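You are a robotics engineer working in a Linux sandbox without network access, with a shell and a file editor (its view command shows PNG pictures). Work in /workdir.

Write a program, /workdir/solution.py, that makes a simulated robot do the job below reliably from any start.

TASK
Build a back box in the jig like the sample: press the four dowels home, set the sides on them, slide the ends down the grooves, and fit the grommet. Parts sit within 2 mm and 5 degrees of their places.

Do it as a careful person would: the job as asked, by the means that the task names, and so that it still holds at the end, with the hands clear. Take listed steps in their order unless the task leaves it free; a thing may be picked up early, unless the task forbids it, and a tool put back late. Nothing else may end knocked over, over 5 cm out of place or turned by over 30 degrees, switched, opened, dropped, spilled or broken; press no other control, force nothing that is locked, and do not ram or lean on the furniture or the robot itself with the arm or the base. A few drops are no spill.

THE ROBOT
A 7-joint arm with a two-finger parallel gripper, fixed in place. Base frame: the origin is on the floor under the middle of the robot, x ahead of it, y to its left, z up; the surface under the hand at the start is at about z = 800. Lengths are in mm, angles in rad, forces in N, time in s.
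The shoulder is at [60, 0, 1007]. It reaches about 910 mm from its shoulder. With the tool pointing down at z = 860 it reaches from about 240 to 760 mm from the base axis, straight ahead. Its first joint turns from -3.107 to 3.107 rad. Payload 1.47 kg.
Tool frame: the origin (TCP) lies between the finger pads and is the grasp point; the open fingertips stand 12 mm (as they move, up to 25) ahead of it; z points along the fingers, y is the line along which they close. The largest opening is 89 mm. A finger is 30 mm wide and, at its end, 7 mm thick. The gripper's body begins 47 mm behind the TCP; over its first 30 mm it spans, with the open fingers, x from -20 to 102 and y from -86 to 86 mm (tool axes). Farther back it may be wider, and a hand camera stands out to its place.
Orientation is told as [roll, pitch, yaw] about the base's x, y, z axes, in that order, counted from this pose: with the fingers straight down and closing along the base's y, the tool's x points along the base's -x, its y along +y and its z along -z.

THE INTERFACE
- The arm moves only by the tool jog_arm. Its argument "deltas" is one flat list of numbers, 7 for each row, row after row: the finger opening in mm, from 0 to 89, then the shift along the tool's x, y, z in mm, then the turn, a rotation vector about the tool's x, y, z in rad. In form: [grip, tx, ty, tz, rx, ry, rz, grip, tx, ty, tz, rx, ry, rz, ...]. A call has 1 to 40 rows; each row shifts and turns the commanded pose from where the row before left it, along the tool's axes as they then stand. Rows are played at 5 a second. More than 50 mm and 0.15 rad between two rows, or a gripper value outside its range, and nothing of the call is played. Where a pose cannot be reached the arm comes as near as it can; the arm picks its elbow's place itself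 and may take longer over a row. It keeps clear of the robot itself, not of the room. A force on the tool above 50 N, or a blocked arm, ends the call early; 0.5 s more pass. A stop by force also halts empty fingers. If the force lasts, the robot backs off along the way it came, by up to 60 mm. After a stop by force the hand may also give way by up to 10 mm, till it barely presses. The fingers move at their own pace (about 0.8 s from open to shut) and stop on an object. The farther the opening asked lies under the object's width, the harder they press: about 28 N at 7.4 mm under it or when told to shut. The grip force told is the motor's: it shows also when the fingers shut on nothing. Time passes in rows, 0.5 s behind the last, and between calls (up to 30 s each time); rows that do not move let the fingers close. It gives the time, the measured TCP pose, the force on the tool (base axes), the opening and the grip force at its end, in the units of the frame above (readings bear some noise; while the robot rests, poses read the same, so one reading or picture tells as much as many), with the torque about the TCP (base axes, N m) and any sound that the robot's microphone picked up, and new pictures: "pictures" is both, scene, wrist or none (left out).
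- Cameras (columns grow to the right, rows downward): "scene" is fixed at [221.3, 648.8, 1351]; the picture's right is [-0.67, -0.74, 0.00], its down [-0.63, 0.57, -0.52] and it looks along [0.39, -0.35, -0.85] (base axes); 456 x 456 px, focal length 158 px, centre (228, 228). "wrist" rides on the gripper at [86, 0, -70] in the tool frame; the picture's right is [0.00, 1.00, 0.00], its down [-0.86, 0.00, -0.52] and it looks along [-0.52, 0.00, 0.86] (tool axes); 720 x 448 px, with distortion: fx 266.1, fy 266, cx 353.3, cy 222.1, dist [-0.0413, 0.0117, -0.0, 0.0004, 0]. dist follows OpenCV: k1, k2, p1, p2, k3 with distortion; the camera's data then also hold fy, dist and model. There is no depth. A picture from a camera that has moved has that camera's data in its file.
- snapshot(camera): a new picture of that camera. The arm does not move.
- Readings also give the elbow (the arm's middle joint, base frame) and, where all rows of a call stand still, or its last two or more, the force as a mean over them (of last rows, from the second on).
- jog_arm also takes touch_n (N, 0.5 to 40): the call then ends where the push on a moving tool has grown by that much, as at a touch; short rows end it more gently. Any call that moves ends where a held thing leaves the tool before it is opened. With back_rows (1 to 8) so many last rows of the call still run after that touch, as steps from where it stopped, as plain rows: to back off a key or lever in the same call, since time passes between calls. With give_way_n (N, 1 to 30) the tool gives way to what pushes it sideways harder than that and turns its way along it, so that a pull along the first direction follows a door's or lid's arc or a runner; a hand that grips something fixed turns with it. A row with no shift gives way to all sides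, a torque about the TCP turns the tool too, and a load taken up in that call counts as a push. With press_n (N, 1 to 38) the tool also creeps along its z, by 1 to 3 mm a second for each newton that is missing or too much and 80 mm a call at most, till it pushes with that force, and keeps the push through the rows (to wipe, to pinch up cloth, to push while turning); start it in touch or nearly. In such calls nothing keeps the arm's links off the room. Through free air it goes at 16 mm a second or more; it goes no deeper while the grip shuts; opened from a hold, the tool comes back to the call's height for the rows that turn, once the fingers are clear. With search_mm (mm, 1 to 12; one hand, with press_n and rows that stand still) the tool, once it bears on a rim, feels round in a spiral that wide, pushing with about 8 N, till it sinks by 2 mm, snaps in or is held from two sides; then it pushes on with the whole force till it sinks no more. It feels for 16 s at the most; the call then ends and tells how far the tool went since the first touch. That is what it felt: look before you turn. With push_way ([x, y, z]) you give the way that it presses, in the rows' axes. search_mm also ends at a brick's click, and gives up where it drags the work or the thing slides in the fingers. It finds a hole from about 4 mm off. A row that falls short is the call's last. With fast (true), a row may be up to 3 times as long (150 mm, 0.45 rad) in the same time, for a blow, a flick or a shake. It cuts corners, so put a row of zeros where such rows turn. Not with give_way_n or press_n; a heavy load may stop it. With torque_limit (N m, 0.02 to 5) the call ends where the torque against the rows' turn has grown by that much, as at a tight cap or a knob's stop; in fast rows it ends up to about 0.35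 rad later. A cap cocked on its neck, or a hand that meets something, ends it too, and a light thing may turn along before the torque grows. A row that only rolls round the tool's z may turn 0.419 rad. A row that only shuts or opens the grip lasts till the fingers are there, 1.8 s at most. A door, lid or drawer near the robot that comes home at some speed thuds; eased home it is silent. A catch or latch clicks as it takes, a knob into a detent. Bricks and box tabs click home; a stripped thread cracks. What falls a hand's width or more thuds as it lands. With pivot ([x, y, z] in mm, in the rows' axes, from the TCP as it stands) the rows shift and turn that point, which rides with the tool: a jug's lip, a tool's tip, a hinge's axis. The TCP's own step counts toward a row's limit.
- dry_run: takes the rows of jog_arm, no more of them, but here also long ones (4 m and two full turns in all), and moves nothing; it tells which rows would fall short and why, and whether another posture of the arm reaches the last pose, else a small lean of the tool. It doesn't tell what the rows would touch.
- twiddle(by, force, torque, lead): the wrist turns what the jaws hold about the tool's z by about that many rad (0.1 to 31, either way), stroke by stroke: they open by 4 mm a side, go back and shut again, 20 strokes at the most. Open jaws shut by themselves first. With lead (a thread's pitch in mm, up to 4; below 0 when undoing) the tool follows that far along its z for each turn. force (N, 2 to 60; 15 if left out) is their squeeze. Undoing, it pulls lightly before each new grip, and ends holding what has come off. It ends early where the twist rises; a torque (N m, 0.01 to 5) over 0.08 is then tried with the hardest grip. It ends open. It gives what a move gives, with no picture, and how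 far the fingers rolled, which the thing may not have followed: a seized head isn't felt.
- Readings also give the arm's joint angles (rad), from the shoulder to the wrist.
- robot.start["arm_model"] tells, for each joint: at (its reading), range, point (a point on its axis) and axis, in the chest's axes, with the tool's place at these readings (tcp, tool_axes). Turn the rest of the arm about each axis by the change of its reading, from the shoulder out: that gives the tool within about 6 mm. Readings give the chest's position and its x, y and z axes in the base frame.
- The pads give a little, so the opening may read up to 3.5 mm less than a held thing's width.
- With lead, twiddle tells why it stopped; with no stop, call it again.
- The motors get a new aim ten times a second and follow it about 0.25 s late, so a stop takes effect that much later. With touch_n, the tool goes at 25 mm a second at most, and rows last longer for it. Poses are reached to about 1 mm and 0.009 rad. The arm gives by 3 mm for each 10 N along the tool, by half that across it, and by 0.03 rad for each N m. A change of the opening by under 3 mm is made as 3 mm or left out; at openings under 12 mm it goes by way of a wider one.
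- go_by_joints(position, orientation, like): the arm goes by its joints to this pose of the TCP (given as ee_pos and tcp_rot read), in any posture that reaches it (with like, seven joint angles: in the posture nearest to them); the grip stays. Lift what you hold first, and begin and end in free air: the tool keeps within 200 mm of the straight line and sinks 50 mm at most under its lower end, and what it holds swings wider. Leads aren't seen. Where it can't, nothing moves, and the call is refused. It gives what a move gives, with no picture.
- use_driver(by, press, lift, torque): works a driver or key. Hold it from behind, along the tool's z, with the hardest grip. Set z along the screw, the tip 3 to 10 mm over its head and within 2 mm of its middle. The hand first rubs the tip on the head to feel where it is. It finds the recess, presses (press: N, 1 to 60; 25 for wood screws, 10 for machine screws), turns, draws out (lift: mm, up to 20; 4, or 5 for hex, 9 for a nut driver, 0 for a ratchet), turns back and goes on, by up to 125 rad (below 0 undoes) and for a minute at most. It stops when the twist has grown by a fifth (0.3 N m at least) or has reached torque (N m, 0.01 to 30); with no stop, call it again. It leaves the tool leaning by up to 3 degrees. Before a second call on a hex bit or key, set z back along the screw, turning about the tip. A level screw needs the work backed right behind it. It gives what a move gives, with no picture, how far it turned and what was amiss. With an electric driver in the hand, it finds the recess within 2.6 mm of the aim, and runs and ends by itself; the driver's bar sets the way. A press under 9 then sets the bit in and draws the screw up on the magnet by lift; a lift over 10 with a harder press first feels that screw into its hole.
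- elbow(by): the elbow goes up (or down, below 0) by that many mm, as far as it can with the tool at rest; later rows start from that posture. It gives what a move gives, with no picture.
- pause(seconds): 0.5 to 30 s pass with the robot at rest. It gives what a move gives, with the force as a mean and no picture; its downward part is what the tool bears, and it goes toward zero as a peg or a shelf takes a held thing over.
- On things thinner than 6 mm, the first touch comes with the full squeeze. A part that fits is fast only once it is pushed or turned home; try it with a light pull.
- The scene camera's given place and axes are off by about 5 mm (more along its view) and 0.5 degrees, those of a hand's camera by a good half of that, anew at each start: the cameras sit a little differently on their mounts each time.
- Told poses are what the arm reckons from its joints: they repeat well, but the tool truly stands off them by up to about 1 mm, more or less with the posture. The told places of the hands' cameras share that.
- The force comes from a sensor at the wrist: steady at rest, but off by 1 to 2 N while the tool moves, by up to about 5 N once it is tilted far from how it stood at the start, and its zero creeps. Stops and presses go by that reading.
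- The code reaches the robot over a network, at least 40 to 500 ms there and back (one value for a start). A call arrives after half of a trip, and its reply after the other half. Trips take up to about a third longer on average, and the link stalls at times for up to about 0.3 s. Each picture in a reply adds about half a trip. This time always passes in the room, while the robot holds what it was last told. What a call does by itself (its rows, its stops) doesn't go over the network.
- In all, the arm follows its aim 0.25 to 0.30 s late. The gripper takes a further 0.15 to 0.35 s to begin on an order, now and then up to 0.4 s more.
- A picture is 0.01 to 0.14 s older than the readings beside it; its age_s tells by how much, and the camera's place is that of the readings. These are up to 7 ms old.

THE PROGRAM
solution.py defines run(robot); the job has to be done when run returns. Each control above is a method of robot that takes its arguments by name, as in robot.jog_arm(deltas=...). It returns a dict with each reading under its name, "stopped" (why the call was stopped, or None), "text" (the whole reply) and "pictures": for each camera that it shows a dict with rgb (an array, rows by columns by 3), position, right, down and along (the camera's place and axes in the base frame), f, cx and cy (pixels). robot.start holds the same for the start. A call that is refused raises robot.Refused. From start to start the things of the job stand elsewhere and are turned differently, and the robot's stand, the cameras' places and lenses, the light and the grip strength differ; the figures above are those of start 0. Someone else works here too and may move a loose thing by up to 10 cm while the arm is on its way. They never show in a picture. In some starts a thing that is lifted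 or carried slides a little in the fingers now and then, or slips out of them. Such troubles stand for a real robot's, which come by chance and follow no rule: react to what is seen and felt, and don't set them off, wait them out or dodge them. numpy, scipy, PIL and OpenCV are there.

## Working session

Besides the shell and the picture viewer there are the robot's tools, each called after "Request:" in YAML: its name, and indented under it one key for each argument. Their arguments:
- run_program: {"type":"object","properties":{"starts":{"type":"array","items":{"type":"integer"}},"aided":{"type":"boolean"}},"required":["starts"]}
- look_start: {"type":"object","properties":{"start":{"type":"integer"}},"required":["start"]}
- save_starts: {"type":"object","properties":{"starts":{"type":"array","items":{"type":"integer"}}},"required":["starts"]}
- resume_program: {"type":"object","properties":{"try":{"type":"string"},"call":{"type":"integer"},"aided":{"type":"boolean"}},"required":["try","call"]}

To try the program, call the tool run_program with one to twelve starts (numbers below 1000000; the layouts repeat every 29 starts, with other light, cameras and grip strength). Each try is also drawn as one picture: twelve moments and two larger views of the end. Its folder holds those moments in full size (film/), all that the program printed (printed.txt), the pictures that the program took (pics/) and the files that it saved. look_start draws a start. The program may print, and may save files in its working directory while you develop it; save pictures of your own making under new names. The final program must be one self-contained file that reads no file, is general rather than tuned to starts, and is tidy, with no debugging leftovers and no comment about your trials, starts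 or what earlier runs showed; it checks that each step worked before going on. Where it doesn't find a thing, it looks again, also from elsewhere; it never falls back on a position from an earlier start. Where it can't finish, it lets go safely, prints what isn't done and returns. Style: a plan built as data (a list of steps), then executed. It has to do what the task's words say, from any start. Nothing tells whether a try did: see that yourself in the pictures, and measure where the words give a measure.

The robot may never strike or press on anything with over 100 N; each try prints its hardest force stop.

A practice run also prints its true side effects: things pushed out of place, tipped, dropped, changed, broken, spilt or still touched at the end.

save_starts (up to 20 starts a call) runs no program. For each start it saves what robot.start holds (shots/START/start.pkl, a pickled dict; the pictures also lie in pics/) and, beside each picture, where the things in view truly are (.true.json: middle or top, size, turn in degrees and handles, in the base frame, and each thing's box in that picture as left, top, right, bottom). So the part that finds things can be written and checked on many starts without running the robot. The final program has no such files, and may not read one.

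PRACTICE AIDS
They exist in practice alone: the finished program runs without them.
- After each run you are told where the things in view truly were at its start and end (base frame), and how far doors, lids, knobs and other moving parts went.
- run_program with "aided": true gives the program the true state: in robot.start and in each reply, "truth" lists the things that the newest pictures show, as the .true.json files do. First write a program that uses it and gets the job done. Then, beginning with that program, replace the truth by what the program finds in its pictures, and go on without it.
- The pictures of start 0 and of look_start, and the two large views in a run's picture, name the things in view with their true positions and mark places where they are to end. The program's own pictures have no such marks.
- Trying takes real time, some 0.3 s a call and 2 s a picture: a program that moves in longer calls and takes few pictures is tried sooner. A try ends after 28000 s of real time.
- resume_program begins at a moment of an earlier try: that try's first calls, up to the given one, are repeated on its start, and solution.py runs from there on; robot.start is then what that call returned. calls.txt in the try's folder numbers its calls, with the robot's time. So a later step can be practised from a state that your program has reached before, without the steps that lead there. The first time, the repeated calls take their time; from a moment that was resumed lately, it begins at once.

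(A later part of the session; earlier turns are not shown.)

```bash
cd /workdir && cat src/a_head.py src/b_view.py
```

```text
"""Builds a back box in the jig: four dowels, two sides, two ends and a grommet."""
from contextlib import suppress
from dataclasses import dataclass, replace
from functools import lru_cache
from itertools import cycle, product

import cv2
import numpy as np
from scipy.optimize import least_squares
from scipy.spatial.transform import Rotation

X, Y, UP = np.eye(3)
ACROSS = np.pi / 2
FINGERS_DOWN = np.diag([-1.0, 1.0, -1.0])
QUARTER_TURNS = Rotation.create_group("O").as_matrix().round()


# ---------------------------------------------------------------- geometry

def turn(vector):
    return Rotation.from_rotvec(vector).as_matrix()


def turn_of(matrix):
    return Rotation.from_matrix(matrix).as_rotvec()


def unit(vector):
    return vector / (np.linalg.norm(vector, axis=-1, keepdims=True) + 1e-12)


def swing(line, onto):
    """The least turn that lays one line along another."""
    return unit(np.cross(line, onto)) * np.copysign(np.arccos(min(abs(line @ onto), 1)), line @ onto)


def wrap(angle, period=2 * np.pi):
    return (angle + period / 2) % period - period / 2


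class Pose:
    """A place p (mm) and axes R; pose * other chains them, pose(points) carries points over."""

    def __init__(self, p=(0, 0, 0), R=None, yaw=0.0):
        self.p = np.array(p, float)
        self.R = turn(yaw * UP) if R is None else np.array(R, float)

    def __call__(self, *points):
        return np.asarray(points[0] if len(points) == 1 else points, float) @ self.R.T + self.p

    def __mul__(self, other):
        return Pose(self(other.p), self.R @ other.R)

    @property
    def inv(self):
        return Pose(-self.p @ self.R, self.R.T)

    @property
    def yaw(self):
        return np.arctan2(self.R[1, 0], self.R[0, 0])

    def moved(self, shift):
        """Shifted along the base axes."""
        return Pose(self.p + shift, self.R)

    def turned(self, vector, pivot):
        """Turned about a point, in the base axes."""
        matrix = turn(vector)
        return Pose(pivot + matrix @ (self.p - pivot), matrix @ self.R)

    def nudged(self, step):
        """Shifted by step[:3] and turned by step[3:], in its own axes."""
        return self * Pose(step[:3], turn(step[3:]))

    def gap_to(self, other):
        """Shift and turn, in the base axes, that lead from this pose to the other."""
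        return np.r_[other.p - self.p, turn_of(other.R @ self.R.T)]


def nearest_axis(pose, way):
    """The one of a pose's own six axis directions that lies nearest to a direction."""
    own = way @ pose.R
    return np.sign(own) * (np.arange(3) == np.abs(own).argmax())


def level_frames(pose):
    """The four frames, square to a pose, whose z points most nearly up."""
    return [pose * Pose(R=R) for R in QUARTER_TURNS[QUARTER_TURNS[:, :, 2] @ nearest_axis(pose, UP) > 0.5]]

# ---------------------------------------------------------------- pictures

class View:
    """One wrist picture. mount corrects the told place of the camera."""

    def __init__(self, picture, tool, opening, mount):
        self.rgb = picture["rgb"]
        self.smooth = cv2.GaussianBlur(self.rgb.astype(np.float32), (0, 0), 0.6)
        u, _, v = np.linalg.svd(np.array([picture[k] for k in ("right", "down", "along")], float).T)
        self.told = Pose(picture["position"], u @ v)
        self.focal = np.array([picture["f"], picture.get("fy", picture["f"])])
        self.centre = np.array([picture["cx"], picture["cy"]])
        self.lens = np.array(picture.get("dist", np.zeros(5)), float)
        self.tool, self.opening = tool, opening
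        self.pose = self.told.nudged(mount)

    def bend(self, xy):
        k1, k2, p1, p2, k3 = self.lens
        x, y = xy[..., 0], xy[..., 1]
        r2 = x * x + y * y
        gain = 1 + r2 * (k1 + r2 * (k2 + r2 * k3))
        return np.stack([x * gain + 2 * p1 * x * y + p2 * (r2 + 2 * x * x),
                         y * gain + 2 * p2 * x * y + p1 * (r2 + 2 * y * y)], -1)

    def pixel(self, points):
        q = (np.asarray(points, float) - self.pose.p) @ self.pose.R
        xy = np.clip(q[..., :2] / np.maximum(q[..., 2:], 1e-3), -3, 3)
        return self.bend(xy) * self.focal + self.centre

    def ray(self, pixels):
        bent = (np.asarray(pixels, float) - self.centre) / self.focal
        xy = bent.copy()
        for _ in range(8):
            xy += bent - self.bend(xy)
        return np.concatenate([xy, np.ones_like(xy[..., :1])], -1) @ self.pose.R.T

    def at_height(self, pixels, z):
        ray = self.ray(pixels)
        return self.pose.p + ray * ((z - self.pose.p[2]) / ray[..., 2:])

    def sample(self, pixels, image=None):
        image = self.smooth if image is None else image
        flat = np.asarray(pixels, np.float32).reshape(-1, 2)
        flat = np.pad(flat, ((0, 1024 - len(flat) % 1024), (0, 0))).reshape(-1, 1024, 2)
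        values = cv2.remap(image, flat, None, cv2.INTER_CUBIC, borderMode=cv2.BORDER_REPLICATE)
        shape = np.shape(pixels)[:-1]
        return values.reshape((-1,) + image.shape[2:])[:int(np.prod(shape))].reshape(shape + image.shape[2:])

    def sees(self, points, margin=3):
        """Which points lie in the picture and not behind the hand."""
        pixels = self.pixel(points)
        rows, columns = self.rgb.shape[:2]
        inside = (pixels > margin).all(-1) & (pixels < [columns - margin, rows - 32]).all(-1)
        return inside & ~fingers(self.opening).hides(self.tool.inv(self.pose.p), self.tool.inv(points))


class Block:
    def __init__(self, xs, ys, zs):
        self.low, self.high = np.array([xs, ys, zs], float).T

    def grid(self, pitch):
        counts = ((self.high - self.low) / pitch).astype(int) + 2
        return np.array(list(product(*map(np.linspace, self.low, self.high, counts))))

    def holds(self, points):
        return ((points > self.low) & (points < self.high)).all(-1)

    def hides(self, eye, points):
        way = points - eye
        way = np.where(np.abs(way) < 1e-9, 1e-9, way)
        a, b = (self.low + 0.02 - eye) / way, (self.high - 0.02 - eye) / way
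        enter, leave = np.minimum(a, b).max(-1), np.maximum(a, b).min(-1)
        return (enter < leave) & (enter < 1) & (leave > 0)


class Shape:
    """A part made of blocks, with points along its edges."""

    def __init__(self, blocks, spacing=None):
        self.blocks = blocks
        self.low = np.min([b.low for b in blocks], 0)
        self.high = np.max([b.high for b in blocks], 0)
        self.corners = np.array(list(product(*zip(self.low, self.high))))
        if spacing:
            self.points, self.ways = self.edge_points(spacing)

    def holds(self, points):
        return np.any([b.holds(points) for b in self.blocks], 0)

    def hides(self, eye, points):
        return np.any([b.hides(eye, points) for b in self.blocks], 0)

    def edge_points(self, spacing):
        found = {}
        for axis in range(3):
            along, u, v = np.roll(np.eye(3), -axis, 0)
            cuts = np.unique([[b.low[axis], b.high[axis]] for b in self.blocks])
            stations = []
            for a, b in zip(cuts, cuts[1:]):
                count = int(np.clip((b - a) / spacing, 2, 24)) if b - a > 2 else 0
                stations += list(a + (b - a) * (np.arange(count) + 0.5) / max(count, 1))
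            corners = {(p @ u, q @ v) for b in self.blocks for p in (b.low, b.high) for q in (b.low, b.high)}
            for cu, cv in corners:
                points = np.outer(stations, along) + cu * u + cv * v
                filled = sum(self.holds(points + 0.05 * (i * u + j * v)).astype(int) for i in (-1, 1) for j in (-1, 1))
                found.update({tuple(p): along for p in points[filled % 2 == 1]})
        return np.array(list(found)), np.array(list(found.values()))

    def edges(self, eye):
        shown = ~self.hides(eye, self.points)
        return self.points[shown], self.ways[shown]

    def only(self, chosen):
        """The same part with only the edge points that chosen(x, y, z) picks."""
        some, keep = Shape(self.blocks), chosen(*self.points.T)
        some.points, some.ways = self.points[keep], self.ways[keep]
        return some

    def drill(self, middles, radius=3.1, axis=UP):
        """Adds the rims of round holes to the edges."""
        spokes = np.array([turn(a * axis) @ X for a in np.linspace(0, 2 * np.pi, 12, endpoint=False)])
        self.points = np.vstack([self.points] + [middle + radius * spokes for middle in middles])
        self.ways = np.vstack([self.ways] + [np.cross(axis, spokes)] * len(middles))


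class Rounded(Shape):
    """A part whose outer corners, seen along y, are rounded."""
    RADIUS = 3

    def edges(self, eye):
        points, ways = super().edges(eye)
        beyond = np.sign(points) * np.maximum(np.abs(points) - self.high + self.RADIUS, 0) * [1, 0, 1]
        corner = (beyond[:, ::2] != 0).all(-1, keepdims=True)
        return points + corner * (self.RADIUS * unit(beyond) - beyond), ways


class Rod(Shape):
    """A round pin along z, with chamfered ends; its outline depends on the viewpoint."""

    def __init__(self, radius, length):
        super().__init__([Block((-radius, radius), (-radius, radius), (-length / 2, length / 2))], 5)
        self.radius, self.half = radius, length / 2

    def edges(self, eye):
        toward = unit(eye * [1, 1, 0])
        across = np.cross(UP, toward)
        heights = np.linspace(1.5 - self.half, self.half - 1.5, 12)
        points = [s * self.radius * across + h * UP for s in (-1, 1) for h in heights]
        ways = [UP] * len(points)
        for end in (-1, 1):
            outward = -toward if end * eye[2] > self.half else toward
            for a in np.linspace(-1.1, 1.1, 7):
                spoke = np.cos(a) * outward + np.sin(a) * across
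                points.append((self.radius - 0.3) * spoke + end * (self.half - 0.3) * UP)
                ways.append(np.cross(UP, spoke))
        return np.array(points), np.array(ways)


class Group:
    """Several placed shapes taken as one, with the edges that lie near a point."""

    def __init__(self, members, point, radius):
        self.members, self.point, self.radius = members, point, radius

    def edges(self, eye):
        found = [(pose, *shape.edges(pose.inv(eye))) for shape, pose in self.members]
        points = np.vstack([pose(points) for pose, points, _ in found])
        ways = np.vstack([ways @ pose.R.T for pose, _, ways in found])
        shown = np.linalg.norm((points - self.point)[:, :2], axis=1) < self.radius
        for shape, pose in self.members:
            shown &= ~shape.hides(pose.inv(eye), pose.inv(points + 0.001 * (eye - points))) | isinstance(shape, Rod)
        return points[shown], ways[shown]


def fingertip(opening):
    """How far the fingertips stand ahead of the TCP."""
    return np.interp(opening, [0, 30, 40, 60, 89], [25, 25, 24, 21, 12.4])


def fingers(opening):
    """The room that the fingers and their links take up, in the tool's axes."""
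    tip, half = fingertip(opening), opening / 2
    stages = ((0, 5, 8), (5, 42, 13), (42, 50, 18), (50, 57, 26), (57, 64, 34), (64, 72, 44))
    return Shape([Block((-15.5, 15.5), sorted((sign * half, sign * (half + thickness))), (tip - end, tip - start))
                  for sign in (-1, 1) for start, end, thickness in stages])


def clear_of(width):
    """An opening that passes round a part this wide."""
    return min(round(width) + 10, 89)


@lru_cache(maxsize=None)
def hand_points(opening):
    """Points all over the fingers, the gripper's body and the wrist, in the tool's axes."""
    body = [Block((-20, 102), (-86, 86), (-77, -45)), Block((-45, 45), (-50, 50), (-250, -85))]
    return np.vstack([block.grid((7, 7, 13)) for block in fingers(opening).blocks] + [block.grid(18) for block in body])


class Profiles:
    """The colour steps across a shape's edges, where a guess of its pose puts them in one view."""
    STEP = 0.25

    def __init__(self, view, shape, guess, reach, others=()):
        self.steps = np.arange(-reach, reach + 1e-6, self.STEP)
        points, ways = shape.edges(guess.inv(view.pose.p))
        shown = view.sees(guess(points))
        for other, pose in others:
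            shown &= ~other.hides(pose.inv(view.pose.p), pose.inv(guess(points)))
        self.points, ways = points[shown], ways[shown]
        self.pixels = view.pixel(guess(self.points))
        along = unit(view.pixel(guess(self.points + 0.1 * ways)) - self.pixels)
        self.across = along[:, ::-1] * [1, -1]
        grid = (self.pixels[:, None, None] + self.across[:, None, None] * self.steps[:, None, None]
                + along[:, None, None] * np.array([-1.2, 0, 1.2])[:, None])
        colour = np.sqrt(np.maximum(view.sample(grid).mean(2), 0) + 8)
        self.strength = np.linalg.norm(np.gradient(colour, self.STEP, axis=1), axis=-1)
        for other, pose in others:
            if isinstance(shape, Rod) and other is BACK:  # its strong outline would outweigh a dowel's faint one
                beyond = (np.abs(pose.inv(view.at_height(grid[:, :, 1], pose.p[2]))) - BACK.high)[..., :2].max(-1)
                self.strength = np.where(np.abs(beyond) < 1.3, self.strength.clip(max=0.11), self.strength)
        self.slope = np.stack([self.offsets(view, guess.nudged(n)) / n.sum()
                               for n in np.diag([0.1] * 3 + [0.001] * 3)], -1)

    def offsets(self, view, pose):
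        return ((view.pixel(pose(self.points)) - self.pixels) * self.across).sum(-1)

    def support(self, nudges):
        """For each nudge of the pose, how much of the edges then lies on colour steps."""
        index = np.rint((nudges @ self.slope.T - self.steps[0]) / self.STEP).astype(int)
        worth = self.strength / (self.strength + 0.4)
        values = worth[np.arange(len(worth)), np.clip(index, 0, len(self.steps) - 1)]
        return np.where((index >= 0) & (index < len(self.steps)), values, 0.15).sum(-1)

    def peaks(self):
        """Offset (pixels) and weight of the colour step that each edge point belongs to."""
        near = self.strength * np.exp(-(self.steps / self.steps[-1]) ** 2)
        rows = np.arange(len(near))
        index = np.clip(near.argmax(1), 2, len(self.steps) - 3)
        a, b, c = (self.strength[rows, index + k] for k in (-2, 0, 2))
        shift = np.clip((a - c) / np.minimum(a - 2 * b + c, -1e-6), -2, 2)
        return np.stack([self.steps[index] + shift * self.STEP, (b / (b + 0.4)) ** 2 * (b > 0.12)])


def fit(views, shape, guess, slack, others=()):
    """Lays a shape's edges on the pictures; slack is how far off the guess may be, in its own six axes.

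    Returns the pose and the share of the edge points that then lie on an edge in the pictures.
    """
    slack = np.array(slack, float)
    free = slack > 0

    def profiles(pose, reach):
        found = [Profiles(view, shape, pose, reach, others) for view in views]
        return found, np.vstack([f.slope for f in found])

    _, slope = profiles(guess, 1)
    if len(slope) < 8:
        return guess, 0.0
    found, _ = profiles(guess, np.clip(np.ceil(np.percentile(np.abs(slope) @ slack, 80)), 3, 40))
    random, spread, best = np.random.default_rng(0), slack, np.zeros((1, 6))
    for count in (4000, 1000, 1000, 1000, 500):
        trials = best[random.integers(len(best), size=count)] + random.uniform(-1, 1, (count, 6)) * spread
        trials = np.vstack([best, np.clip(trials, -slack, slack)])
        best = trials[np.argsort(-sum(f.support(trials) for f in found))[:12]]
        spread = spread * 0.4
    total = best[0]
    pose, prior = guess.nudged(total), np.diag(0.1 / slack[free] ** 2)
    for reach in (2, 1.5, 1.5):
        found, slope = profiles(pose, reach)
        if len(slope) < 8:
            return guess, 0.0
        offsets, weights = np.hstack([f.peaks() for f in found])
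        step = np.zeros(6)
        for _ in range(6):
            misfit = offsets - slope @ step
            weighted = slope[:, free].T * weights / (1 + (misfit / 0.5) ** 2)
            step[free] = np.linalg.solve(weighted @ slope[:, free] + prior, weighted @ offsets - prior @ total[free])
        pose, total = pose.nudged(step), total + step
    return pose, float(np.mean((np.abs(misfit) < 0.6) & (weights > 0.08)))


def calibrate(views, back, height):
    """Finds the back and the camera's true place on the hand together, from views turned several ways."""
    marks = []
    for view in views:
        pose, share = fit([view], BACK, back, (6, 6, 6, 0.015, 0.015, 0.03))
        if share > 0.5:
            found = Profiles(view, BACK, pose, 1.5)
            marks.append((view, found, *found.peaks()))
    if len(marks) < 3:
        return None

    def misfit(values):
        pose, parts = Pose((*values[:2], height), yaw=values[2]), [values[3:6] / 10, values[6:] / 0.01]
        for view, found, offsets, weights in marks:
            view.pose = view.told.nudged(values[3:])
            parts.append((found.offsets(view, pose) - offsets) * np.sqrt(weights))
        return np.concatenate(parts)

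    values = least_squares(misfit, np.r_[back.p[:2], back.yaw, np.zeros(6)], x_scale="jac").x
    values = least_squares(misfit, values, x_scale="jac", loss="soft_l1", f_scale=0.3).x
    note("calib", values, len(marks), "rms", np.sqrt(np.mean(misfit(values) ** 2)))  #dev
    return Pose((*values[:2], height), yaw=values[2]), values[3:]


# The parts, each about its middle, as they stand in the box (z up).
HOLES = [(x, y) for y in (44, -44) for x in (-62, 62)]
BACK = Shape([Block((-100, 100), (-50, 50), (-10, 0))], 4).only(lambda x, y, z: z == 0)
BACK.drill([(x, y, 0) for x, y in HOLES])
DOWEL = Rod(3, 26)
SIDE = Shape([Block((-100, 100), (-6, 1), (-21, 21))]
             + [Block(xs, (1, 6), (-21, 21)) for xs in ((-100, -92.2), (-83.8, 83.8), (92.2, 100))], 3)
SIDE.drill([(x, 0, -21) for x in (-62, 62)])
PLAIN_END = Shape([Block((-42.5, 42.5), (-4, 4), (-21, 21))], 2.5)
NOTCHED_END = Shape([Block((-42.5, 42.5), (-4, 4), (-21, -1))]
                    + [Block(xs, (-4, 4), (-1, 21)) for xs in ((-42.5, -9), (9, 42.5))], 2.5)
GROMMET = Rounded([Block((-8.5, 8.5), (-4.3, 4.3), (-8.5, 13.5))]
                  + [Block((-13.5, 13.5), ys, (-13.5, 13.5)) for ys in ((-7.3, -4.3), (4.3, 7.3))], 2)
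GROMMET.drill([(0, y, 2.2) for y in (-7.3, 7.3)], 4.1, Y)
```

```bash
cd /workdir && cat src/c_find.py src/d_arm.py
```

```text
# ---------------------------------------------------------------- finding things

class Map:
    """A square grid on a level plane, for laying pictures flat."""

    def __init__(self, centre, half, pitch):
        self.centre, self.pitch, self.size = np.array(centre, float), pitch, 2 * int(half / pitch) + 1
        line = (np.arange(self.size) - self.size // 2) * pitch
        self.points = self.centre + np.stack([*np.meshgrid(line, line), np.zeros((self.size,) * 2)], -1)

    def best_places(self, layers, score, count, step, apart, span=np.pi):
        """The best poses by score(mean, yaw); mean(length, width, x, y) averages the layers over a rectangle."""
        middle, found = (self.size // 2,) * 2, []
        for yaw in np.arange(0, span, step):
            turned = cv2.warpAffine(layers.astype(np.float32), cv2.getRotationMatrix2D(middle, np.degrees(yaw), 1),
                                    (self.size,) * 2)

            def mean(length, width, x=0, y=0):
                box = [2 * int(side / self.pitch / 2) + 1 for side in (length, width)]
                shift = [-int(round(v / self.pitch)) for v in (y, x)]
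                return np.roll(cv2.blur(turned, box, borderType=cv2.BORDER_CONSTANT), shift, (0, 1))

            scores = score(mean, yaw).astype(np.float32)
            for _ in range(count):
                _, best, _, cell = cv2.minMaxLoc(scores)
                offset = turn(yaw * UP) @ (*(np.subtract(cell, middle) * self.pitch), 0)
                found.append((best, Pose(self.centre + offset, yaw=yaw)))
                cv2.circle(scores, cell, int(apart / self.pitch), -1e9, -1)
        places = []
        for best, pose in sorted(found, key=lambda f: -f[0]):
            if all(np.linalg.norm(pose.p - other.p) > apart or abs(wrap(pose.yaw - other.yaw, span)) > 0.3
                   for _, other in places):
                places.append((best, pose))
        return places[:count]


def dark_holes(view, back):
    """How many of the back's holes show dark and empty."""
    ring = np.array([turn(a * UP) @ (5, 0, 0) for a in np.arange(8) * np.pi / 4])
    count = 0
    for x, y in HOLES:
        if view.sees(back(x, y, 0)[None])[0]:
            count += (view.sample(view.pixel(back(x, y, 0)[None])).mean()
                      < 0.75 * np.median(view.sample(view.pixel(back(ring + (x, y, 0)))).mean(-1)))
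    return count


def find_back(view, around, height):
    """The plywood back: a plain, light rectangle in a darker frame, with holes in the right places."""
    plane = Map((*around[:2], height), 520, 2.5)
    seen = view.sees(plane.points)[..., None]
    colour = view.sample(view.pixel(plane.points)).clip(0) + 4
    light = colour.mean(-1, keepdims=True)
    hue = colour[..., ::2] / light
    layers = np.dstack([np.log(light), hue, (hue ** 2).sum(-1)]) * seen
    layers = np.dstack([layers, seen])

    def score(mean, _):
        inner = mean(185, 85)
        rims = np.array([mean(*strip) for s in (-1, 1) for strip in ((180, 8, 0, 58 * s), (8, 80, 108 * s, 0))])
        shown, inner = inner[..., 4], inner / (inner[..., 4:] + 1e-3)
        steps = np.where(rims[..., 4] > 0.2, inner[..., 0] - rims[..., 0] / (rims[..., 4] + 1e-3), 0.2)
        motley = np.sqrt(np.maximum(inner[..., 3] - (inner[..., 1:3] ** 2).sum(-1), 0))
        return np.where(shown > 0.75, (steps.clip(max=0.4).mean(0) + steps.min(0)) / (motley + 0.05), -1)

    for _, guess in plane.best_places(layers, score, 6, np.radians(4), 30):
        pose, share = fit([view], BACK, guess, (8, 8, 10, 0.01, 0.01, 0.06))
        if share > 0.5 and dark_holes(view, pose) >= 3:
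            return pose
    return None


class Paint:
    """A range of colours, as logarithms of red to green, blue to green and brightness, against the plywood's."""

    def __init__(self, red, blue, light):
        self.range = Block(red, blue, light)

    def covers(self, colours, plywood):
        red, green, blue = logs = np.moveaxis(np.log((colours.clip(0) + 3) / (plywood + 3)), -1, 0)
        return self.range.holds(np.stack([red - green, blue - green, logs.max(0)], -1))


STAINED = Paint((0.2, 0.8), (-3, 0.08), (-3, 1))
RUBBER = Paint((-0.25, 0.15), (0.05, 0.5), (-5, -0.45))
BEECH = Paint((-0.1, 0.12), (-0.25, 0.15), (-1.2, 1))


def likely_places(view, centre, half, length, width, painted, count):
    """Where a level rectangle at the centre's height may lie, by its edges and its colour."""
    pitch = float(np.clip((view.pose.p[2] - centre[2]) / 250, 0.6, 1.5))
    plane = Map(centre, min(half, 320 * pitch), pitch)
    colour = view.sample(view.pixel(plane.points))
    down, right = np.gradient(cv2.GaussianBlur(np.sqrt(colour.clip(0) + 8), (0, 0), 0.6), axis=(0, 1))
    grain = ((right + 1j * down) ** 2).sum(-1)
    strength = np.sqrt(np.abs(grain))
    grain = grain / (strength * (strength + 0.25) + 1e-9)
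    layers = np.dstack([grain.real, grain.imag, np.abs(grain), painted(cv2.blur(colour, (3, 3)))])

    def score(mean, yaw):
        lengthwise = np.float32([-np.cos(2 * yaw), -np.sin(2 * yaw), 0, 0])
        one, other = (mean(length - 3, 0, 0, y) @ lengthwise for y in (-width / 2, width / 2))
        ends = sum(mean(0, width - 2, x, 0) @ -lengthwise for x in (-length / 2, length / 2))
        beyond = sum(mean(6, width - 5, x, 0)[..., 3] for x in (-length / 2 - 16, length / 2 + 16))
        inside = mean(length - 5, width - 5)
        return one + other + 2 * np.minimum(one, other) + 0.6 * (ends - beyond) - inside[..., 2] + 1.5 * inside[..., 3]

    found = plane.best_places(layers * view.sees(plane.points)[..., None], score, count, min(3 * pitch / length, 0.12), 8)
    return [pose for _, pose in found]


def bright_spots(views, centre, half, count):
    """Where the top of a dowel may be, at the centre's height: a spot that is lighter than its rim in all views."""
    plane, layers = Map(centre, half, 1), []
    for view in views:
        light = np.log(view.sample(view.pixel(plane.points)).clip(0).mean(-1) + 8)
        layers.append((cv2.GaussianBlur(light, (0, 0), 1) - cv2.morphologyEx(light, cv2.MORPH_OPEN, np.ones((9, 9))))
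                      * view.sees(plane.points))
    found = plane.best_places(np.min(layers, 0), lambda mean, _: mean(3, 3) - 1.5 * mean(15, 15), count, np.pi, 8)
    return [pose for _, pose in found]


def coloured_places(views, shape, floor, half, painted, alike):
    """Poses, any way up and over a spot of the floor, at which a shape just fills a patch of its colour in all views.

    alike are the other things of that colour; what they cover counts neither for a pose nor against it.
    """
    masks = []
    for view in views:
        mask = painted(view.smooth).astype(np.float32)
        for other, pose in alike:
            cv2.fillConvexPoly(mask, cv2.convexHull(view.pixel(pose(other.corners)).round().astype(np.int32)), 0.5)
        masks.append(cv2.GaussianBlur(mask, (0, 0), 1.5))

    def coloured(points):
        return sum(view.sample(view.pixel(points), mask) for view, mask in zip(views, masks)).mean(-1) / len(views)

    random, found = np.random.default_rng(0), []
    outline = random.permutation(shape.points)[:100]
    levers = np.sqrt(shape.high @ shape.high - shape.high ** 2)
    seeds = floor + random.uniform((-half, -half, 0), (half, half, 70), (40000, 3))
    near, far = (coloured(seeds[:, None] + radius * np.array([X, Y, -X, -Y])) for radius in (8, 2 * shape.high.max()))
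    seeds = seeds[(near > 0.6) & (far < 0.6)]
    for _ in range(8 if len(seeds) else 0):
        places, turns = random.choice(seeds, 3000), Rotation.from_euler("xyz", random.normal(size=(3000, 3)) * (9, 0.3, 9))
        for spread in 0.8 ** np.arange(14):
            inner, outer = (places[:, None] + (outline + by * np.sign(outline)) @ turns.inv().as_matrix()
                            for by in (-1.5, 3 + 4 * spread))
            sunk = np.maximum(floor[2] - inner[..., 2].min(-1), 0)
            best = np.argsort(0.7 * coloured(outer) - coloured(inner) + sunk / 100)[np.arange(400) % 10]
            steps = random.normal(size=(400, 6)) * spread * (np.arange(400) >= 10)[:, None]
            places, turns = places[best] + 10 * steps[:, :3], turns[best] * Rotation.from_rotvec(14 * steps[:, 3:] / levers)
        found.append(Pose(places[0], turns[0].as_matrix()))
    return found


def painted_share(views, shape, pose, painted, others):
    """How much of a shape, where it is in sight, has the right colour."""
    points = pose(np.random.default_rng(0).uniform(-0.6, 0.6, (80, 3)) * shape.high * (1 + 0.5 * (shape.high > 30)))
    hits = []
    for view in views:
        shown = view.sees(points)
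        for other, place in others:
            shown &= ~other.hides(place.inv(view.pose.p), place.inv(points))
        hits += list(painted(view.sample(view.pixel(points)))[shown])
    return np.sum(hits) / max(len(hits), 20)


def groove_marks(views, side):
    """How clearly the grooves show in the top edge of a side at that pose; middling if they are out of sight."""
    contrasts = []
    for view, end in product(views, (-1, 1)):
        points = side([(end * x, 3.4, 21) for x in (88, 79, 96)])
        if view.sees(np.vstack([points, side(end * 96, -3.4, 21)])).all():
            groove, *wood = np.log(view.sample(view.pixel(points)).clip(0) + 8)
            contrasts.append(np.linalg.norm(wood - groove, axis=1).min())
    return np.mean(contrasts) if contrasts else 0.2


def evidence(views, shape, pose, others):
    """Counts the edges that show where that pose puts them, less those that do not."""
    profiles = [Profiles(view, shape, pose, 1, others) for view in views]
    return sum(found.support(np.zeros((1, 6)))[0] - 0.3 * len(found.points) for found in profiles)


# ---------------------------------------------------------------- the arm

class Trouble(Exception):
    """A step did not go as it should."""


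def upright_tool(point, heading, lean=0.0):
    """Tool axes at a point: fingers down, the camera toward heading; lean tips the fingers that way."""
    return Pose(point, turn(heading * UP) @ turn(-lean * Y) @ np.diag([1.0, -1.0, -1.0]))


class Arm:
    """Moves the tool to poses, keeps track of the commanded one, and allows for the arm's give."""
    JOINT_STIFFNESS = np.array([3100, 1170, 820, 1250, 320, 285, 1e4])  # N m per rad
    GIVE_ALONG, GIVE_ROUND = 0.36, 0.015  # mm per N, rad per N m
    REACH = 642  # shoulder to wrist, with the elbow still a little bent

    def __init__(self, robot):
        self.robot, self.model = robot, robot.start["arm_model"]
        self.joint_points = np.array(self.model["point"]) + robot.start["chest position"]
        self.shoulder = self.joint_points[0]
        self.mount, self.zero = np.zeros(6), np.zeros(6)
        self.tips = np.array([0, 0, fingertip(0)])
        self.opening = 89
        self.read(robot.start)
        self.aim = self.pose

    def read(self, reply):
        self.reply = reply
        self.pose = Pose(reply["ee_pos"], Rotation.from_euler("xyz", reply["tcp_rot"]).as_matrix() @ FINGERS_DOWN)
        self.width = reply["width"]
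        self.raw = np.r_[reply.get("mean force", reply["contact_force"]), reply["torque"]]
        self.snapped = any(word in str(reply.get("heard")) for word in ("snap", "click"))
        picture = (reply.get("pictures") or {}).get("wrist")
        self.view = View(picture, self.pose, self.width, self.mount) if picture else None

    @property
    def load(self):
        """Force and torque on the tool."""
        return self.raw - self.zero

    def tare(self):
        self.zero = self.raw.copy()

    def tips_at(self, point, heading, lean=0.0, opening=0):
        return upright_tool(point, heading, lean) * Pose((0, -self.tips[1], -fingertip(opening)))

    def move(self, *goals, step=40, look=False, touch=None):
        """Goes through the goals in straight lines and comes to rest. Returns whether a touch ended the move."""
        rows, ends = [], [self.aim]
        for goal in goals:
            last = ends[-1]
            gap = last.gap_to(goal)
            count = max(1, int(np.ceil(max(np.linalg.norm(gap[:3]) / step, np.linalg.norm(gap[3:]) / 0.12))))
            for share in np.arange(1, count + 1) / count:
                ends.append(Pose(last.p + share * gap[:3], turn(share * gap[3:]) @ last.R))
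                row = ends[-2].inv * ends[-1]
                rows.append([self.opening, *row.p, *turn_of(row.R)])
        rows += [[self.opening] + [0] * 6] * (0 if touch else 3 if look else 2)
        if DEV.get("drop"): dev_let_fall(self, rows)  #dev
        for first in range(0, len(rows), 40):
            options = {"touch_n": touch} if touch else {}
            if look and first + 40 >= len(rows):
                options["pictures"] = "wrist"
            try:
                self.read(self.robot.jog_arm(deltas=np.ravel(rows[first:first + 40]).astype(float).tolist(), **options))
            except self.robot.Refused as refusal:
                raise Trouble(str(refusal)) from refusal
            stopped = self.reply.get("stopped") or "out of reach" * ("out of reach" in self.reply["text"])
            if stopped and touch and "as was asked" in stopped:
                way = unit(ends[-1].p - ends[0].p)
                self.aim = self.aim.moved(way * (way @ (self.pose.p - self.aim.p)))
                trace(self)  #dev
                return True
            if stopped:
                self.aim = self.pose
                trace(self)  #dev
                raise Trouble(stopped)
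            self.aim = ends[min(first + 40, len(ends) - 1)]
            trace(self)  #dev
        return False

    def rise(self, height, **options):
        return self.move(self.aim.moved(height * UP), **options)

    def grip(self, opening, **options):
        self.opening = opening
        self.move(**options)

    def outward(self, point):
        return np.arctan2(*(point - self.shoulder)[1::-1])

    def bearing(self, pose):
        """Where the camera stands round the tool, counted from outward; the wrist can't pass half a turn."""
        return wrap(np.arctan2(pose.R[0, 1], -pose.R[1, 1]) - self.outward(pose.p))

    def strain(self, pose, roll=0.0):
        """How ill a pose suits the wrist: turned far round, or pointing straight along the forearm."""
        bearing = abs(self.bearing(pose))
        straight = 10 * max(0, 0.9 - bearing) * (pose.R[2, 2] > -0.7)
        return 30 * roll + 5 * max(0, bearing - 1.9) ** 2 + 0.05 * bearing + straight

    def way_to(self, goal, count):
        """Poses on the straight way to the goal, turning the way round that the wrist allows."""
        start, bearing = self.aim, self.bearing(self.aim)
        if abs(bearing) > 2.7 and bearing * self.reply["joint angles"][6] > 0:
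            bearing -= np.copysign(2 * np.pi, bearing)
        spin = self.bearing(goal) - bearing + wrap(self.outward(goal.p) - self.outward(start.p))
        rest = turn_of(turn(-spin * UP) @ goal.R @ start.R.T)
        return [Pose(start.p + (goal.p - start.p) * t, turn(spin * t * UP) @ turn(rest * t) @ start.R)
                for t in np.linspace(0, 1, count + 1)]

    def unwind(self):
        """Keeps the elbow up, and takes the arm out of a posture with a joint turned over."""
        _, _, upper_arm, elbow, forearm, _, _ = self.reply["joint angles"]
        with suppress(self.robot.Refused):
            if elbow < 0.42 or abs(upper_arm) > 1.6 or (abs(forearm) > 2.2 and self.pose.R[2, 2] < -0.85):
                goal = self.within_reach(self.pose, self.pose(self.tips), 100)[0].moved(60 * UP)
                if elbow > 0.42:
                    goal = goal.moved(UP * 100 + (450 * unit(goal.p - self.shoulder) - goal.p + self.shoulder) * [1, 1, 0])
                with suppress(Trouble):
                    self.move(goal, step=14)
                self.read(self.robot.go_by_joints(
                    position=goal.p.tolist(),
                    orientation=Rotation.from_matrix(goal.R @ FINGERS_DOWN).as_euler("xyz").tolist(),
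                    like=[float(self.outward(goal.p)), 0.8, 0.0, 1.1, 0.0, 1.3, float(-self.bearing(goal))]))
                self.aim = self.pose
                trace(self); note("UNWOUND", upper_arm, elbow, forearm, self.reply["joint angles"])  #dev
            elif abs(upper_arm) > 0.5:
                self.read(self.robot.elbow(by=150))
                trace(self); note("ELBOW", upper_arm, self.reply["joint angles"], self.reply["text"][-150:].replace("\n", " "))  #dev

    def travel(self, goal, height, **options):
        """To the goal, keeping at that height or above on the way."""
        self.unwind()
        way = [pose.moved(UP * max(0, height - pose.p[2])) for pose in self.way_to(goal, 3)]
        way = [self.within_reach(pose, pose(self.tips), -8)[0] for pose in way]
        self.move(way[0], *way, goal, **options)
        gap = self.aim.gap_to(self.pose)
        if np.linalg.norm(gap[:3]) + 100 * np.linalg.norm(gap[3:]) > 4:
            self.aim = self.pose
            self.move(goal, **options)
        else:
            self.aim = Pose(self.aim.p + 0.4 * gap[:3], turn(0.4 * gap[3:]) @ self.aim.R)

    def reaches(self, pose):
        hand = pose(0, 0, -247)
        inward = self.shoulder - hand
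        wrist = hand + 76 * unit(inward - (inward @ pose.R[:, 2]) * pose.R[:, 2])
        return np.linalg.norm(wrist - self.shoulder) < self.REACH

    def within_reach(self, pose, pivot, headroom=0, axis=None):
        """The pose, tipped outward about the pivot no more than the arm's reach calls for, and that angle."""
        level = turn(self.outward(pose.p) * UP) @ -Y
        axis = level if axis is None or abs(axis @ level) < 0.5 else axis * np.copysign(1, axis @ level)
        for angle in np.arange(0, 0.7, 0.01):
            tipped = pose.turned(angle * axis, pivot)
            if self.reaches(tipped.moved(headroom * UP)):
                break
        return tipped, angle

    def settle(self, goal, point, within=0.4, tries=2):
        """Brings a point of the tool over its place at the goal, as closely as the motors allow."""
        if np.abs(self.aim.gap_to(goal) * [1, 1, 1, 300, 300, 300]).max() > 1.5:
            self.move(goal, step=6)
        for _ in range(tries):
            gap = (goal(point) - self.pose(point)) * [1, 1, 0]
            if np.abs(gap).max() < within:
                break
            self.move(self.aim.moved(gap))

    def compliance(self):
        """How the tool gives (mm, rad) for a force and torque on it, in this posture."""
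        chain, columns = Pose(), []
        changes = np.array(self.reply["joint angles"]) - self.model["at"]
        for axis, point, change in zip(np.array(self.model["axis"]), self.joint_points, changes):
            columns.append(np.r_[np.cross(chain.R @ axis, self.pose.p - chain(point)) / 1000, chain.R @ axis])
            chain = chain * Pose().turned(axis * change, point)
        jacobian = np.array(columns).T
        give = jacobian / self.JOINT_STIFFNESS @ jacobian.T
        give[:3] *= 1000
        give[:3, :3] += self.GIVE_ALONG * np.outer(self.pose.R[:, 2], self.pose.R[:, 2])
        give[3:, 3:] += self.GIVE_ROUND * np.eye(3)
        return give

    def bear(self, goal, force, point, way=UP):
        """Aims so that the tool stands plumb over the goal, at its present height, and bears that force at point."""
        wanted = force * np.r_[way, np.cross(goal.R @ point / 1000, way)]
        off = self.aim.gap_to(self.pose) + self.compliance() @ (wanted - self.load)
        self.move(Pose(np.r_[goal.p[:2], self.pose.p[2]] - off[:3], turn(-off[3:]) @ goal.R), step=4)

    def press(self, goal, force, point):
        """Pushes down, harder and harder, up to that force, and gives way sideways."""
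        for _ in range(12):
            self.bear(goal, min(max(self.load[2], 0) + 5, force + 1), point)
            if np.linalg.norm(self.load[:2]) > 1.5:
                goal = Pose((*self.pose.p[:2], goal.p[2]), goal.R)
            if self.snapped or self.load[2] > force - 1.5 or self.pose.p[2] < goal.p[2]:
                break
        return goal

    def ease(self, goal, point, stride=12):
        """Takes the push off, without dragging sideways."""
        for _ in range(8):
            if self.load[2] < 1.4:
                break
            self.bear(goal, max(self.load[2] - stride, 0), point)
```

```bash
cd /workdir && cat src/e_bench.py
```

```text
# ---------------------------------------------------------------- the bench
# Places are given from the middle of the back's top face: x along it, y away from the dowel holder, z up.

@dataclass(eq=False)
class Part:
    name: str
    shape: Shape
    paint: Paint
    place: Pose  # where it belongs in the box
    store: Pose  # its slot in the holder or rack; None for a loose part
    pinch: float  # the height of the fingertips on it, from its middle
    entry: float  # how far above its place it first meets its seat
    at: Pose = None  # where it was last seen (base frame)
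    handled: bool = False  # if so, it may have fallen and lie any way up
    misses: tuple = ()  # points where the fingers shut on nothing
    done: bool = False

    @property
    def size(self):
        return self.shape.high - self.shape.low

    @property
    def upright(self):
        return nearest_axis(self.at, UP)[2] > 0

    def across(self, way):
        """Its extent in that direction."""
        return np.ptp(self.at(self.shape.points) @ way)


PARTS = [Part(f"dowel {i + 1}", DOWEL, BEECH, Pose((x, y, 5), yaw=ACROSS), Pose((slot, -125, 1), yaw=ACROSS), 2, 8)
         for i, ((x, y), slot) in enumerate(zip(HOLES, (-45, 45, -15, 15)))] + [
    Part("far side", SIDE, STAINED, Pose((0, 44, 21), yaw=np.pi), None, -3, 18),
    Part("near side", SIDE, STAINED, Pose((0, -44, 21)), None, -3, 18),
    Part("plain end", PLAIN_END, STAINED, Pose((-88, 0, 21), yaw=ACROSS), Pose((181, -15, 9), yaw=ACROSS), -7, 42),
    Part("notched end", NOTCHED_END, STAINED, Pose((88, 0, 21), yaw=ACROSS), Pose((229, -15, 9), yaw=ACROSS), -9, 42),
    Part("grommet", GROMMET, RUBBER, Pose((88, 0, 28.5), yaw=ACROSS), None, -2, 27)]

TABLE = -16
SAMPLE = Shape([Block((126, 326), (119, 219), (TABLE, 36))])
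CARTONS = Shape([Block((-600, 126), (120, 600), (TABLE, 50))])
WORK_AREA = Shape([Block((-100, 100), (-170, 50), (TABLE, 42))])
TABLE_TOP = Block((-450, 330), (-165, 110), (-50, 250))  # well within its edges
FIXTURES = [Shape([Block(*spans)]) for spans in (
    ((-700, 360), (-190, 700), (-50, TABLE)),  # the table
    ((-114, 114), (-62, 62), (TABLE, -10)),  # the jig's plate
    *((xs, (-59, 59), (TABLE, -3.5)) for xs in ((-100, -70), (70, 100))),  # its stops
    *(((-109, 109), ys, (TABLE, -3.5)) for ys in ((-50, -33), (33, 50))),
    ((-60, 60), (-139, -111), (TABLE, -4)),  # the dowel holder
    ((160, 250), (-71, 41), (TABLE, -2)),  # the rack
)] + [BACK, SAMPLE]
LOOKOUTS = [(-330, -30), (-130, -30), (70, -10), (250, -30)]
FINGERTIPS = Shape([Block((-16, 16), (-5.9, 5.9), (10, 24))], 1).only(lambda x, y, z: (x == 16) & (abs(y) == 5.9))
CAMERA, SIGHT = np.array([86, 0, -70]), np.array([-0.42, 0, 0.91])


def overlap(points, things, margin):
    """How far the points would have to rise to pass over the things that they come near."""
    rise = -100.0
    for shape, pose in things:
        frame = Pose(pose.p, yaw=level_frames(pose)[0].yaw)
        corners = (frame.inv * pose)(shape.corners)
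        local, low, high = frame.inv(points), corners.min(0), corners.max(0)
        near = ((local > low - margin) & (local < high + margin))[:, :2].all(1)
        rise = np.max(high[2] - local[near, 2], initial=rise)
    return rise


class Bench:
    """Knows where things are, looks for them, and takes the hand round them."""

    def __init__(self, robot):
        self.arm = Arm(robot)
        self.parts = {part.name: replace(part) for part in PARTS}
        self.back = self.plywood = self.in_work = None
        self.held = None  # the pose of the part in the fingers, in the tool's axes
        self.scan_shifts = cycle((0, 70, -40))

    @property
    def ahead(self):
        return self.back.yaw + ACROSS

    def things(self, but=None):
        return ([(shape, self.back) for shape in FIXTURES]
                + [(part.shape, part.at) for part in self.parts.values() if part.at and part is not but])

    def go(self, goal, part=None, **options):
        """Takes the hand, and the part if it holds one, over everything on the way to the goal."""
        arm, points = self.arm, hand_points(max(self.arm.opening, self.arm.width))
        points = np.vstack([points, self.held(part.shape.points) if part else arm.tips])
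        things = self.things(part) + [(CARTONS, self.back)]
        height = max(pose.p[2] + overlap(pose(points), things, 12) for pose in arm.way_to(goal, 24))
        height = height + 18 if part else max(height + 9, self.back.p[2] + 75)
        arm.travel(goal, height, step=14 if part else 40, **options)

    def look_at(self, point, distance, heading, lean=0.0):
        arm = self.arm
        lean = np.clip((np.linalg.norm((point - arm.shoulder)[:2]) - 330) / 400, 0, lean)
        goal, _ = arm.within_reach(upright_tool(point, heading, lean) * Pose(-CAMERA - distance * SIGHT), point, 20)
        try:
            if self.back:
                low = overlap(goal(hand_points(89)), self.things() + [(CARTONS, self.back)], 10) + 20
                self.go(goal.moved(UP * max(0, low)), look=True)
            else:
                arm.travel(goal, 0, look=True)
        except Trouble:  # a picture from as near as the arm gets will do
            arm.move(look=True)
        return arm.view

    def look_round(self, part, point, distance):
        """Pictures of a spot from above and from two sides."""
        self.arm.opening = 89
        return [self.look_at(point, distance + part.size.max() / 4, self.arm.outward(point) + aside, lean)
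                for aside, lean in ((1, 0), (0, 0.4), (-1, 0))]

    def find_jig(self):
        """Finds the back, feels its height, and learns from it how the camera and the fingers sit."""
        arm, height = self.arm, 800 - TABLE
        first, back = arm.outward(arm.pose.p), find_back(arm.view, arm.pose.p, height)
        for aside, radius in ((0, 600), (-0.6, 600), (0.6, 600), (1.2, 500), (0.4, 450), (-0.4, 450), (-1.2, 500), (0, 520)):
            if back:
                point = back.p
                back = find_back(self.look_at(point, 260, arm.outward(point), 0.2), point, point[2])
                if back:
                    break
            point = arm.shoulder * [1, 1, 0] + turn((first + aside) * UP) @ (radius, 0, height)
            back = find_back(self.look_at(point, 380, first + aside, 0.3), point, height)
        else:
            raise Trouble("the plywood back was not found")
        square = arm.outward(back.p) - ACROSS
        self.back = Pose(back.p, yaw=square + wrap(back.yaw - square, np.pi))
        DEV["ref"] = self.back  #dev
        views = [self.look_at(self.back(x, y, 0), distance, self.ahead + aside) for x, y, distance, aside in (
            (-90, -30, 190, 0), (-20, -25, 155, ACROSS), (-10, -10, 145, 0), (20, -25, 155, -ACROSS), (90, -30, 190, 0))]
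        arm.opening = 0
        spot = self.back(0, -20, 0)
        self.go(arm.within_reach(arm.tips_at(spot, self.ahead), spot, 25)[0].moved(25 * UP), look=True)
        closed = arm.view
        if not arm.rise(-45, step=1.5, touch=2):
            raise Trouble("the back was not felt where it was seen")
        found = calibrate(views, self.back, min(arm.pose(arm.tips + x * X)[2] for x in (-15, 15)))
        if not found:
            raise Trouble("the back could not be measured")
        self.back, arm.mount = found
        DEV["ref"] = self.back  #dev
        closed.pose = closed.told.nudged(arm.mount)
        arm.tips[1] = closed.tool.inv(fit([closed], FINGERTIPS, closed.tool, (0, 2.5, 0, 0, 0, 0))[0].p)[1]
        face = self.back([(x, y, 0) for x in range(-80, 81, 10) for y in range(-30, 31, 10)])
        self.plywood = np.median(views[0].sample(views[0].pixel(face[views[0].sees(face)])), 0)
        note("tips", arm.tips, "plywood", self.plywood)  #dev
        for part in self.parts.values():
            part.at = part.store and self.back * part.store

    def painted(self, part):
        return lambda colours: part.paint.covers(colours, self.plywood)

    def match(self, part, views, guess, shift, level=True):
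        """Fits the part within about shift of a guess. Returns its pose and how well edges and colour agree, 0 to 1."""
        others, up = self.things(part), np.abs(nearest_axis(guess, UP))
        turns = shift / np.sqrt(part.size @ part.size - part.size ** 2) * (1, 1, part.shape is not DOWEL)
        slack = np.r_[shift * (1 - up), turns * up] if level else np.r_[shift, shift, shift, 1.5 * turns]
        pose, share = fit(views, part.shape, guess, slack, others)
        if not level and part.shape is not DOWEL:
            twins = [pose * Pose(R=R) for R in QUARTER_TURNS if np.allclose(np.abs(R) @ part.size, part.size)]
            pose = max(twins, key=lambda twin: evidence(views, part.shape, twin, others)
                       - 3 * np.linalg.norm(part.at.gap_to(twin)[3:]))
            pose, share = fit(views, part.shape, pose, slack / shift, others)
        if part.shape is SIDE and up[2]:
            marks = [groove_marks(views, pose * Pose(yaw=yaw)) for yaw in (0, np.pi)]
            if marks[1] > marks[0] + 0.2:
                pose, share = fit(views, SIDE, pose * Pose(yaw=np.pi), slack / shift, others)
            share *= 1 if max(marks) > 0.18 else 0.6
        colour = painted_share(views, part.shape, pose, self.painted(part), others)
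        note("match", part.name, fmt(pose), share, colour)  #dev
        doubt = 0.12 * sum(np.linalg.norm(pose.p - point) < 4 for point in part.misses)
        return pose, share * min(1, 0.4 + colour) - doubt

    def seats(self, part):
        """The slots and places that are free and would take the part."""
        seats = [self.back * seat for other in self.parts.values() if np.allclose(other.size, part.size)
                 for seat in (other.store, other.place) if seat]
        return [seat for seat in seats if all(np.linalg.norm(seat.p - pose.p) > 4 for _, pose in self.things(part))]

    def rests(self, part, pose, within):
        """Whether the part would sit in a seat there, or else neither float nor stick in something."""
        things, points = self.things(part), pose(part.shape.points)
        if not FIXTURES[0].holds(np.r_[self.back.inv(pose.p)[:2], TABLE - 1]):
            return False
        seated = any(np.linalg.norm((seat.p - pose.p)[:2]) < part.size[1] + 1 for seat in self.seats(part))
        return ((seated and abs(pose.R[2, 2]) > 0.7)
                or (overlap(points, things, -within) < within and overlap(points, things, within) > -within))

    def sightings(self, part, views, spots, half):
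        """Poses and likenesses of what looks like the part, round each spot in its view."""
        lies, floors = [np.eye(3)], [TABLE]
        if part.handled:
            lies.append(turn(ACROSS * (Y if part.shape is DOWEL else X)))
            floors += [-1] + [42] * self.parts["near side"].done
        found = []
        for (view, spot), lie, floor in product(spots, lies, floors):
            length, width, height = np.abs(lie) @ part.size
            level = (*spot[:2], self.back.p[2] + floor + height)
            tops = (bright_spots(views, level, half, 6) if length < 10 and len(spots) == 1
                    else likely_places(view, level, half, length, width, self.painted(part), 6))
            for top in tops:
                guess = top * Pose((0, 0, -height / 2), lie)
                if self.rests(part, guess, 4 + 12 * part.handled):
                    near = sorted(views, key=lambda v: np.linalg.norm(v.pose.p - guess.p))[:2 + (len(spots) == 1)]
                    found.append(self.match(part, near, guess, 4 + 3 * part.handled, not part.handled))
        return found

    def tumbled(self, part, views, spot, half):
        """Sightings, by its colour, of a part that may lie aslant on other things."""
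        alike = [(other.shape, other.at) for other in self.parts.values() if other.paint is part.paint and other is not part]
        guesses = coloured_places(views, part.shape, np.r_[spot[:2], self.back.p[2] + TABLE], half, self.painted(part),
                                  alike + [(SAMPLE, self.back)])
        return [self.match(part, views, guess * Pose(R=turn(roll * X)), 6, False)
                for guess, roll in product(guesses, (0, -0.5, 0.5))]

    def scan_table(self):
        """Views that cover the table, each with the spot that it is aimed at."""
        self.arm.opening, shift = 89, next(self.scan_shifts)
        spots = [self.back(x + shift, y + shift, TABLE) for x, y in LOOKOUTS]
        views = [self.look_at(spot, 330, self.ahead, 0.35) for spot in spots]
        return views, list(zip(views, spots))

    def at_rest(self, part, pose):
        """The fitted pose, laid flat on its floor unless something props it up."""
        points, things = part.shape.points, self.things(part)
        if part.shape is DOWEL:
            axis = pose.R[:, 2]
            if abs(axis[2]) > 0.7:
                return Pose(pose.p, turn(swing(UP, axis)) @ turn(self.ahead * UP))
            axis = axis * np.copysign(1, axis @ part.at.R[:, 2])
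            level = unit(np.cross(UP, axis))
            pose = Pose(pose.p, np.array([np.cross(level, axis), level, axis]).T)
        flat = pose.turned(swing(level_frames(pose)[0].R[:, 2], UP), pose.p)
        flat = flat.moved(UP * overlap(flat(points), things, -2))
        free = flat.p[2] < pose.p[2] + 1 and overlap(flat(points), things, 3) < 1
        return flat if np.linalg.norm(flat(points) - pose(points), axis=1).max() < (7 if free else 2.5) else pose

    def confirm(self, part, sightings):
        """Takes a close look at the best sightings, and notes where the part is if it is one of them."""
        best = None, 0.58
        for _ in range(4):
            sightings = [(pose, likeness) for pose, likeness in sightings if likeness > 0.4 and self.rests(part, pose, 2.5)]
            if not sightings or best[1] > (0.72 if part.shape is DOWEL else 0.62):
                break
            seen, _ = max(sightings, key=lambda sighting: sighting[1])
            views = self.look_round(part, seen.p, 135)
            pose, likeness = self.match(part, views, seen, 3, not part.handled)
            sightings = [sighting for sighting in sightings if np.linalg.norm(sighting[0].p - seen.p) > 10]
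            if likeness > best[1] and self.rests(part, pose, 2.5):
                best = pose, likeness
            elif not best[0]:  # it may have been moved meanwhile
                nearby = self.sightings(part, views, [(views[1], seen.p)], 110 + part.size.max() / 2)
                sightings += [sighting for sighting in nearby if sighting[1] > 0.6]
        if best[0]:
            part.at = self.at_rest(part, best[0]) if part.handled else best[0]
            note("FOUND", part.name, fmt(part.at), best[1], true(self, part))  #dev
        return bool(best[0])

    def find_loose_parts(self):
        far, near, grommet = loose = [part for part in self.parts.values() if not part.store]
        for _ in range(3):
            scan = self.scan_table()
            for part in loose:
                if not part.at:
                    self.confirm(part, self.sightings(part, *scan, 280))
            if all(part.at for part in loose):
                far.at, near.at = sorted((far.at, near.at), key=lambda pose: np.linalg.norm(pose.p - self.back.p))
                return
        raise Trouble("the sides and the grommet were not all found")

    def search(self, part):
        """Looks for a part round the point where it was last, then over the whole table."""
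        spot, half = part.at.p, 120 + part.size.max() / 2
        views = self.look_round(part, spot, 190)
        seats = [seat for seat in self.seats(part) if np.linalg.norm(seat.p - spot) < 150]
        found = [self.match(part, views, guess, 5, not part.handled) for guess in [part.at] + seats]
        found += self.sightings(part, views, [(views[1], spot)], half)
        if part.handled and part.shape is not DOWEL:
            found += self.tumbled(part, views, spot, half)
        if not (self.confirm(part, found) or self.confirm(part, self.sightings(part, *self.scan_table(), 280))):
            part.handled = True
            raise Trouble(f"the {part.name} was not found")
```

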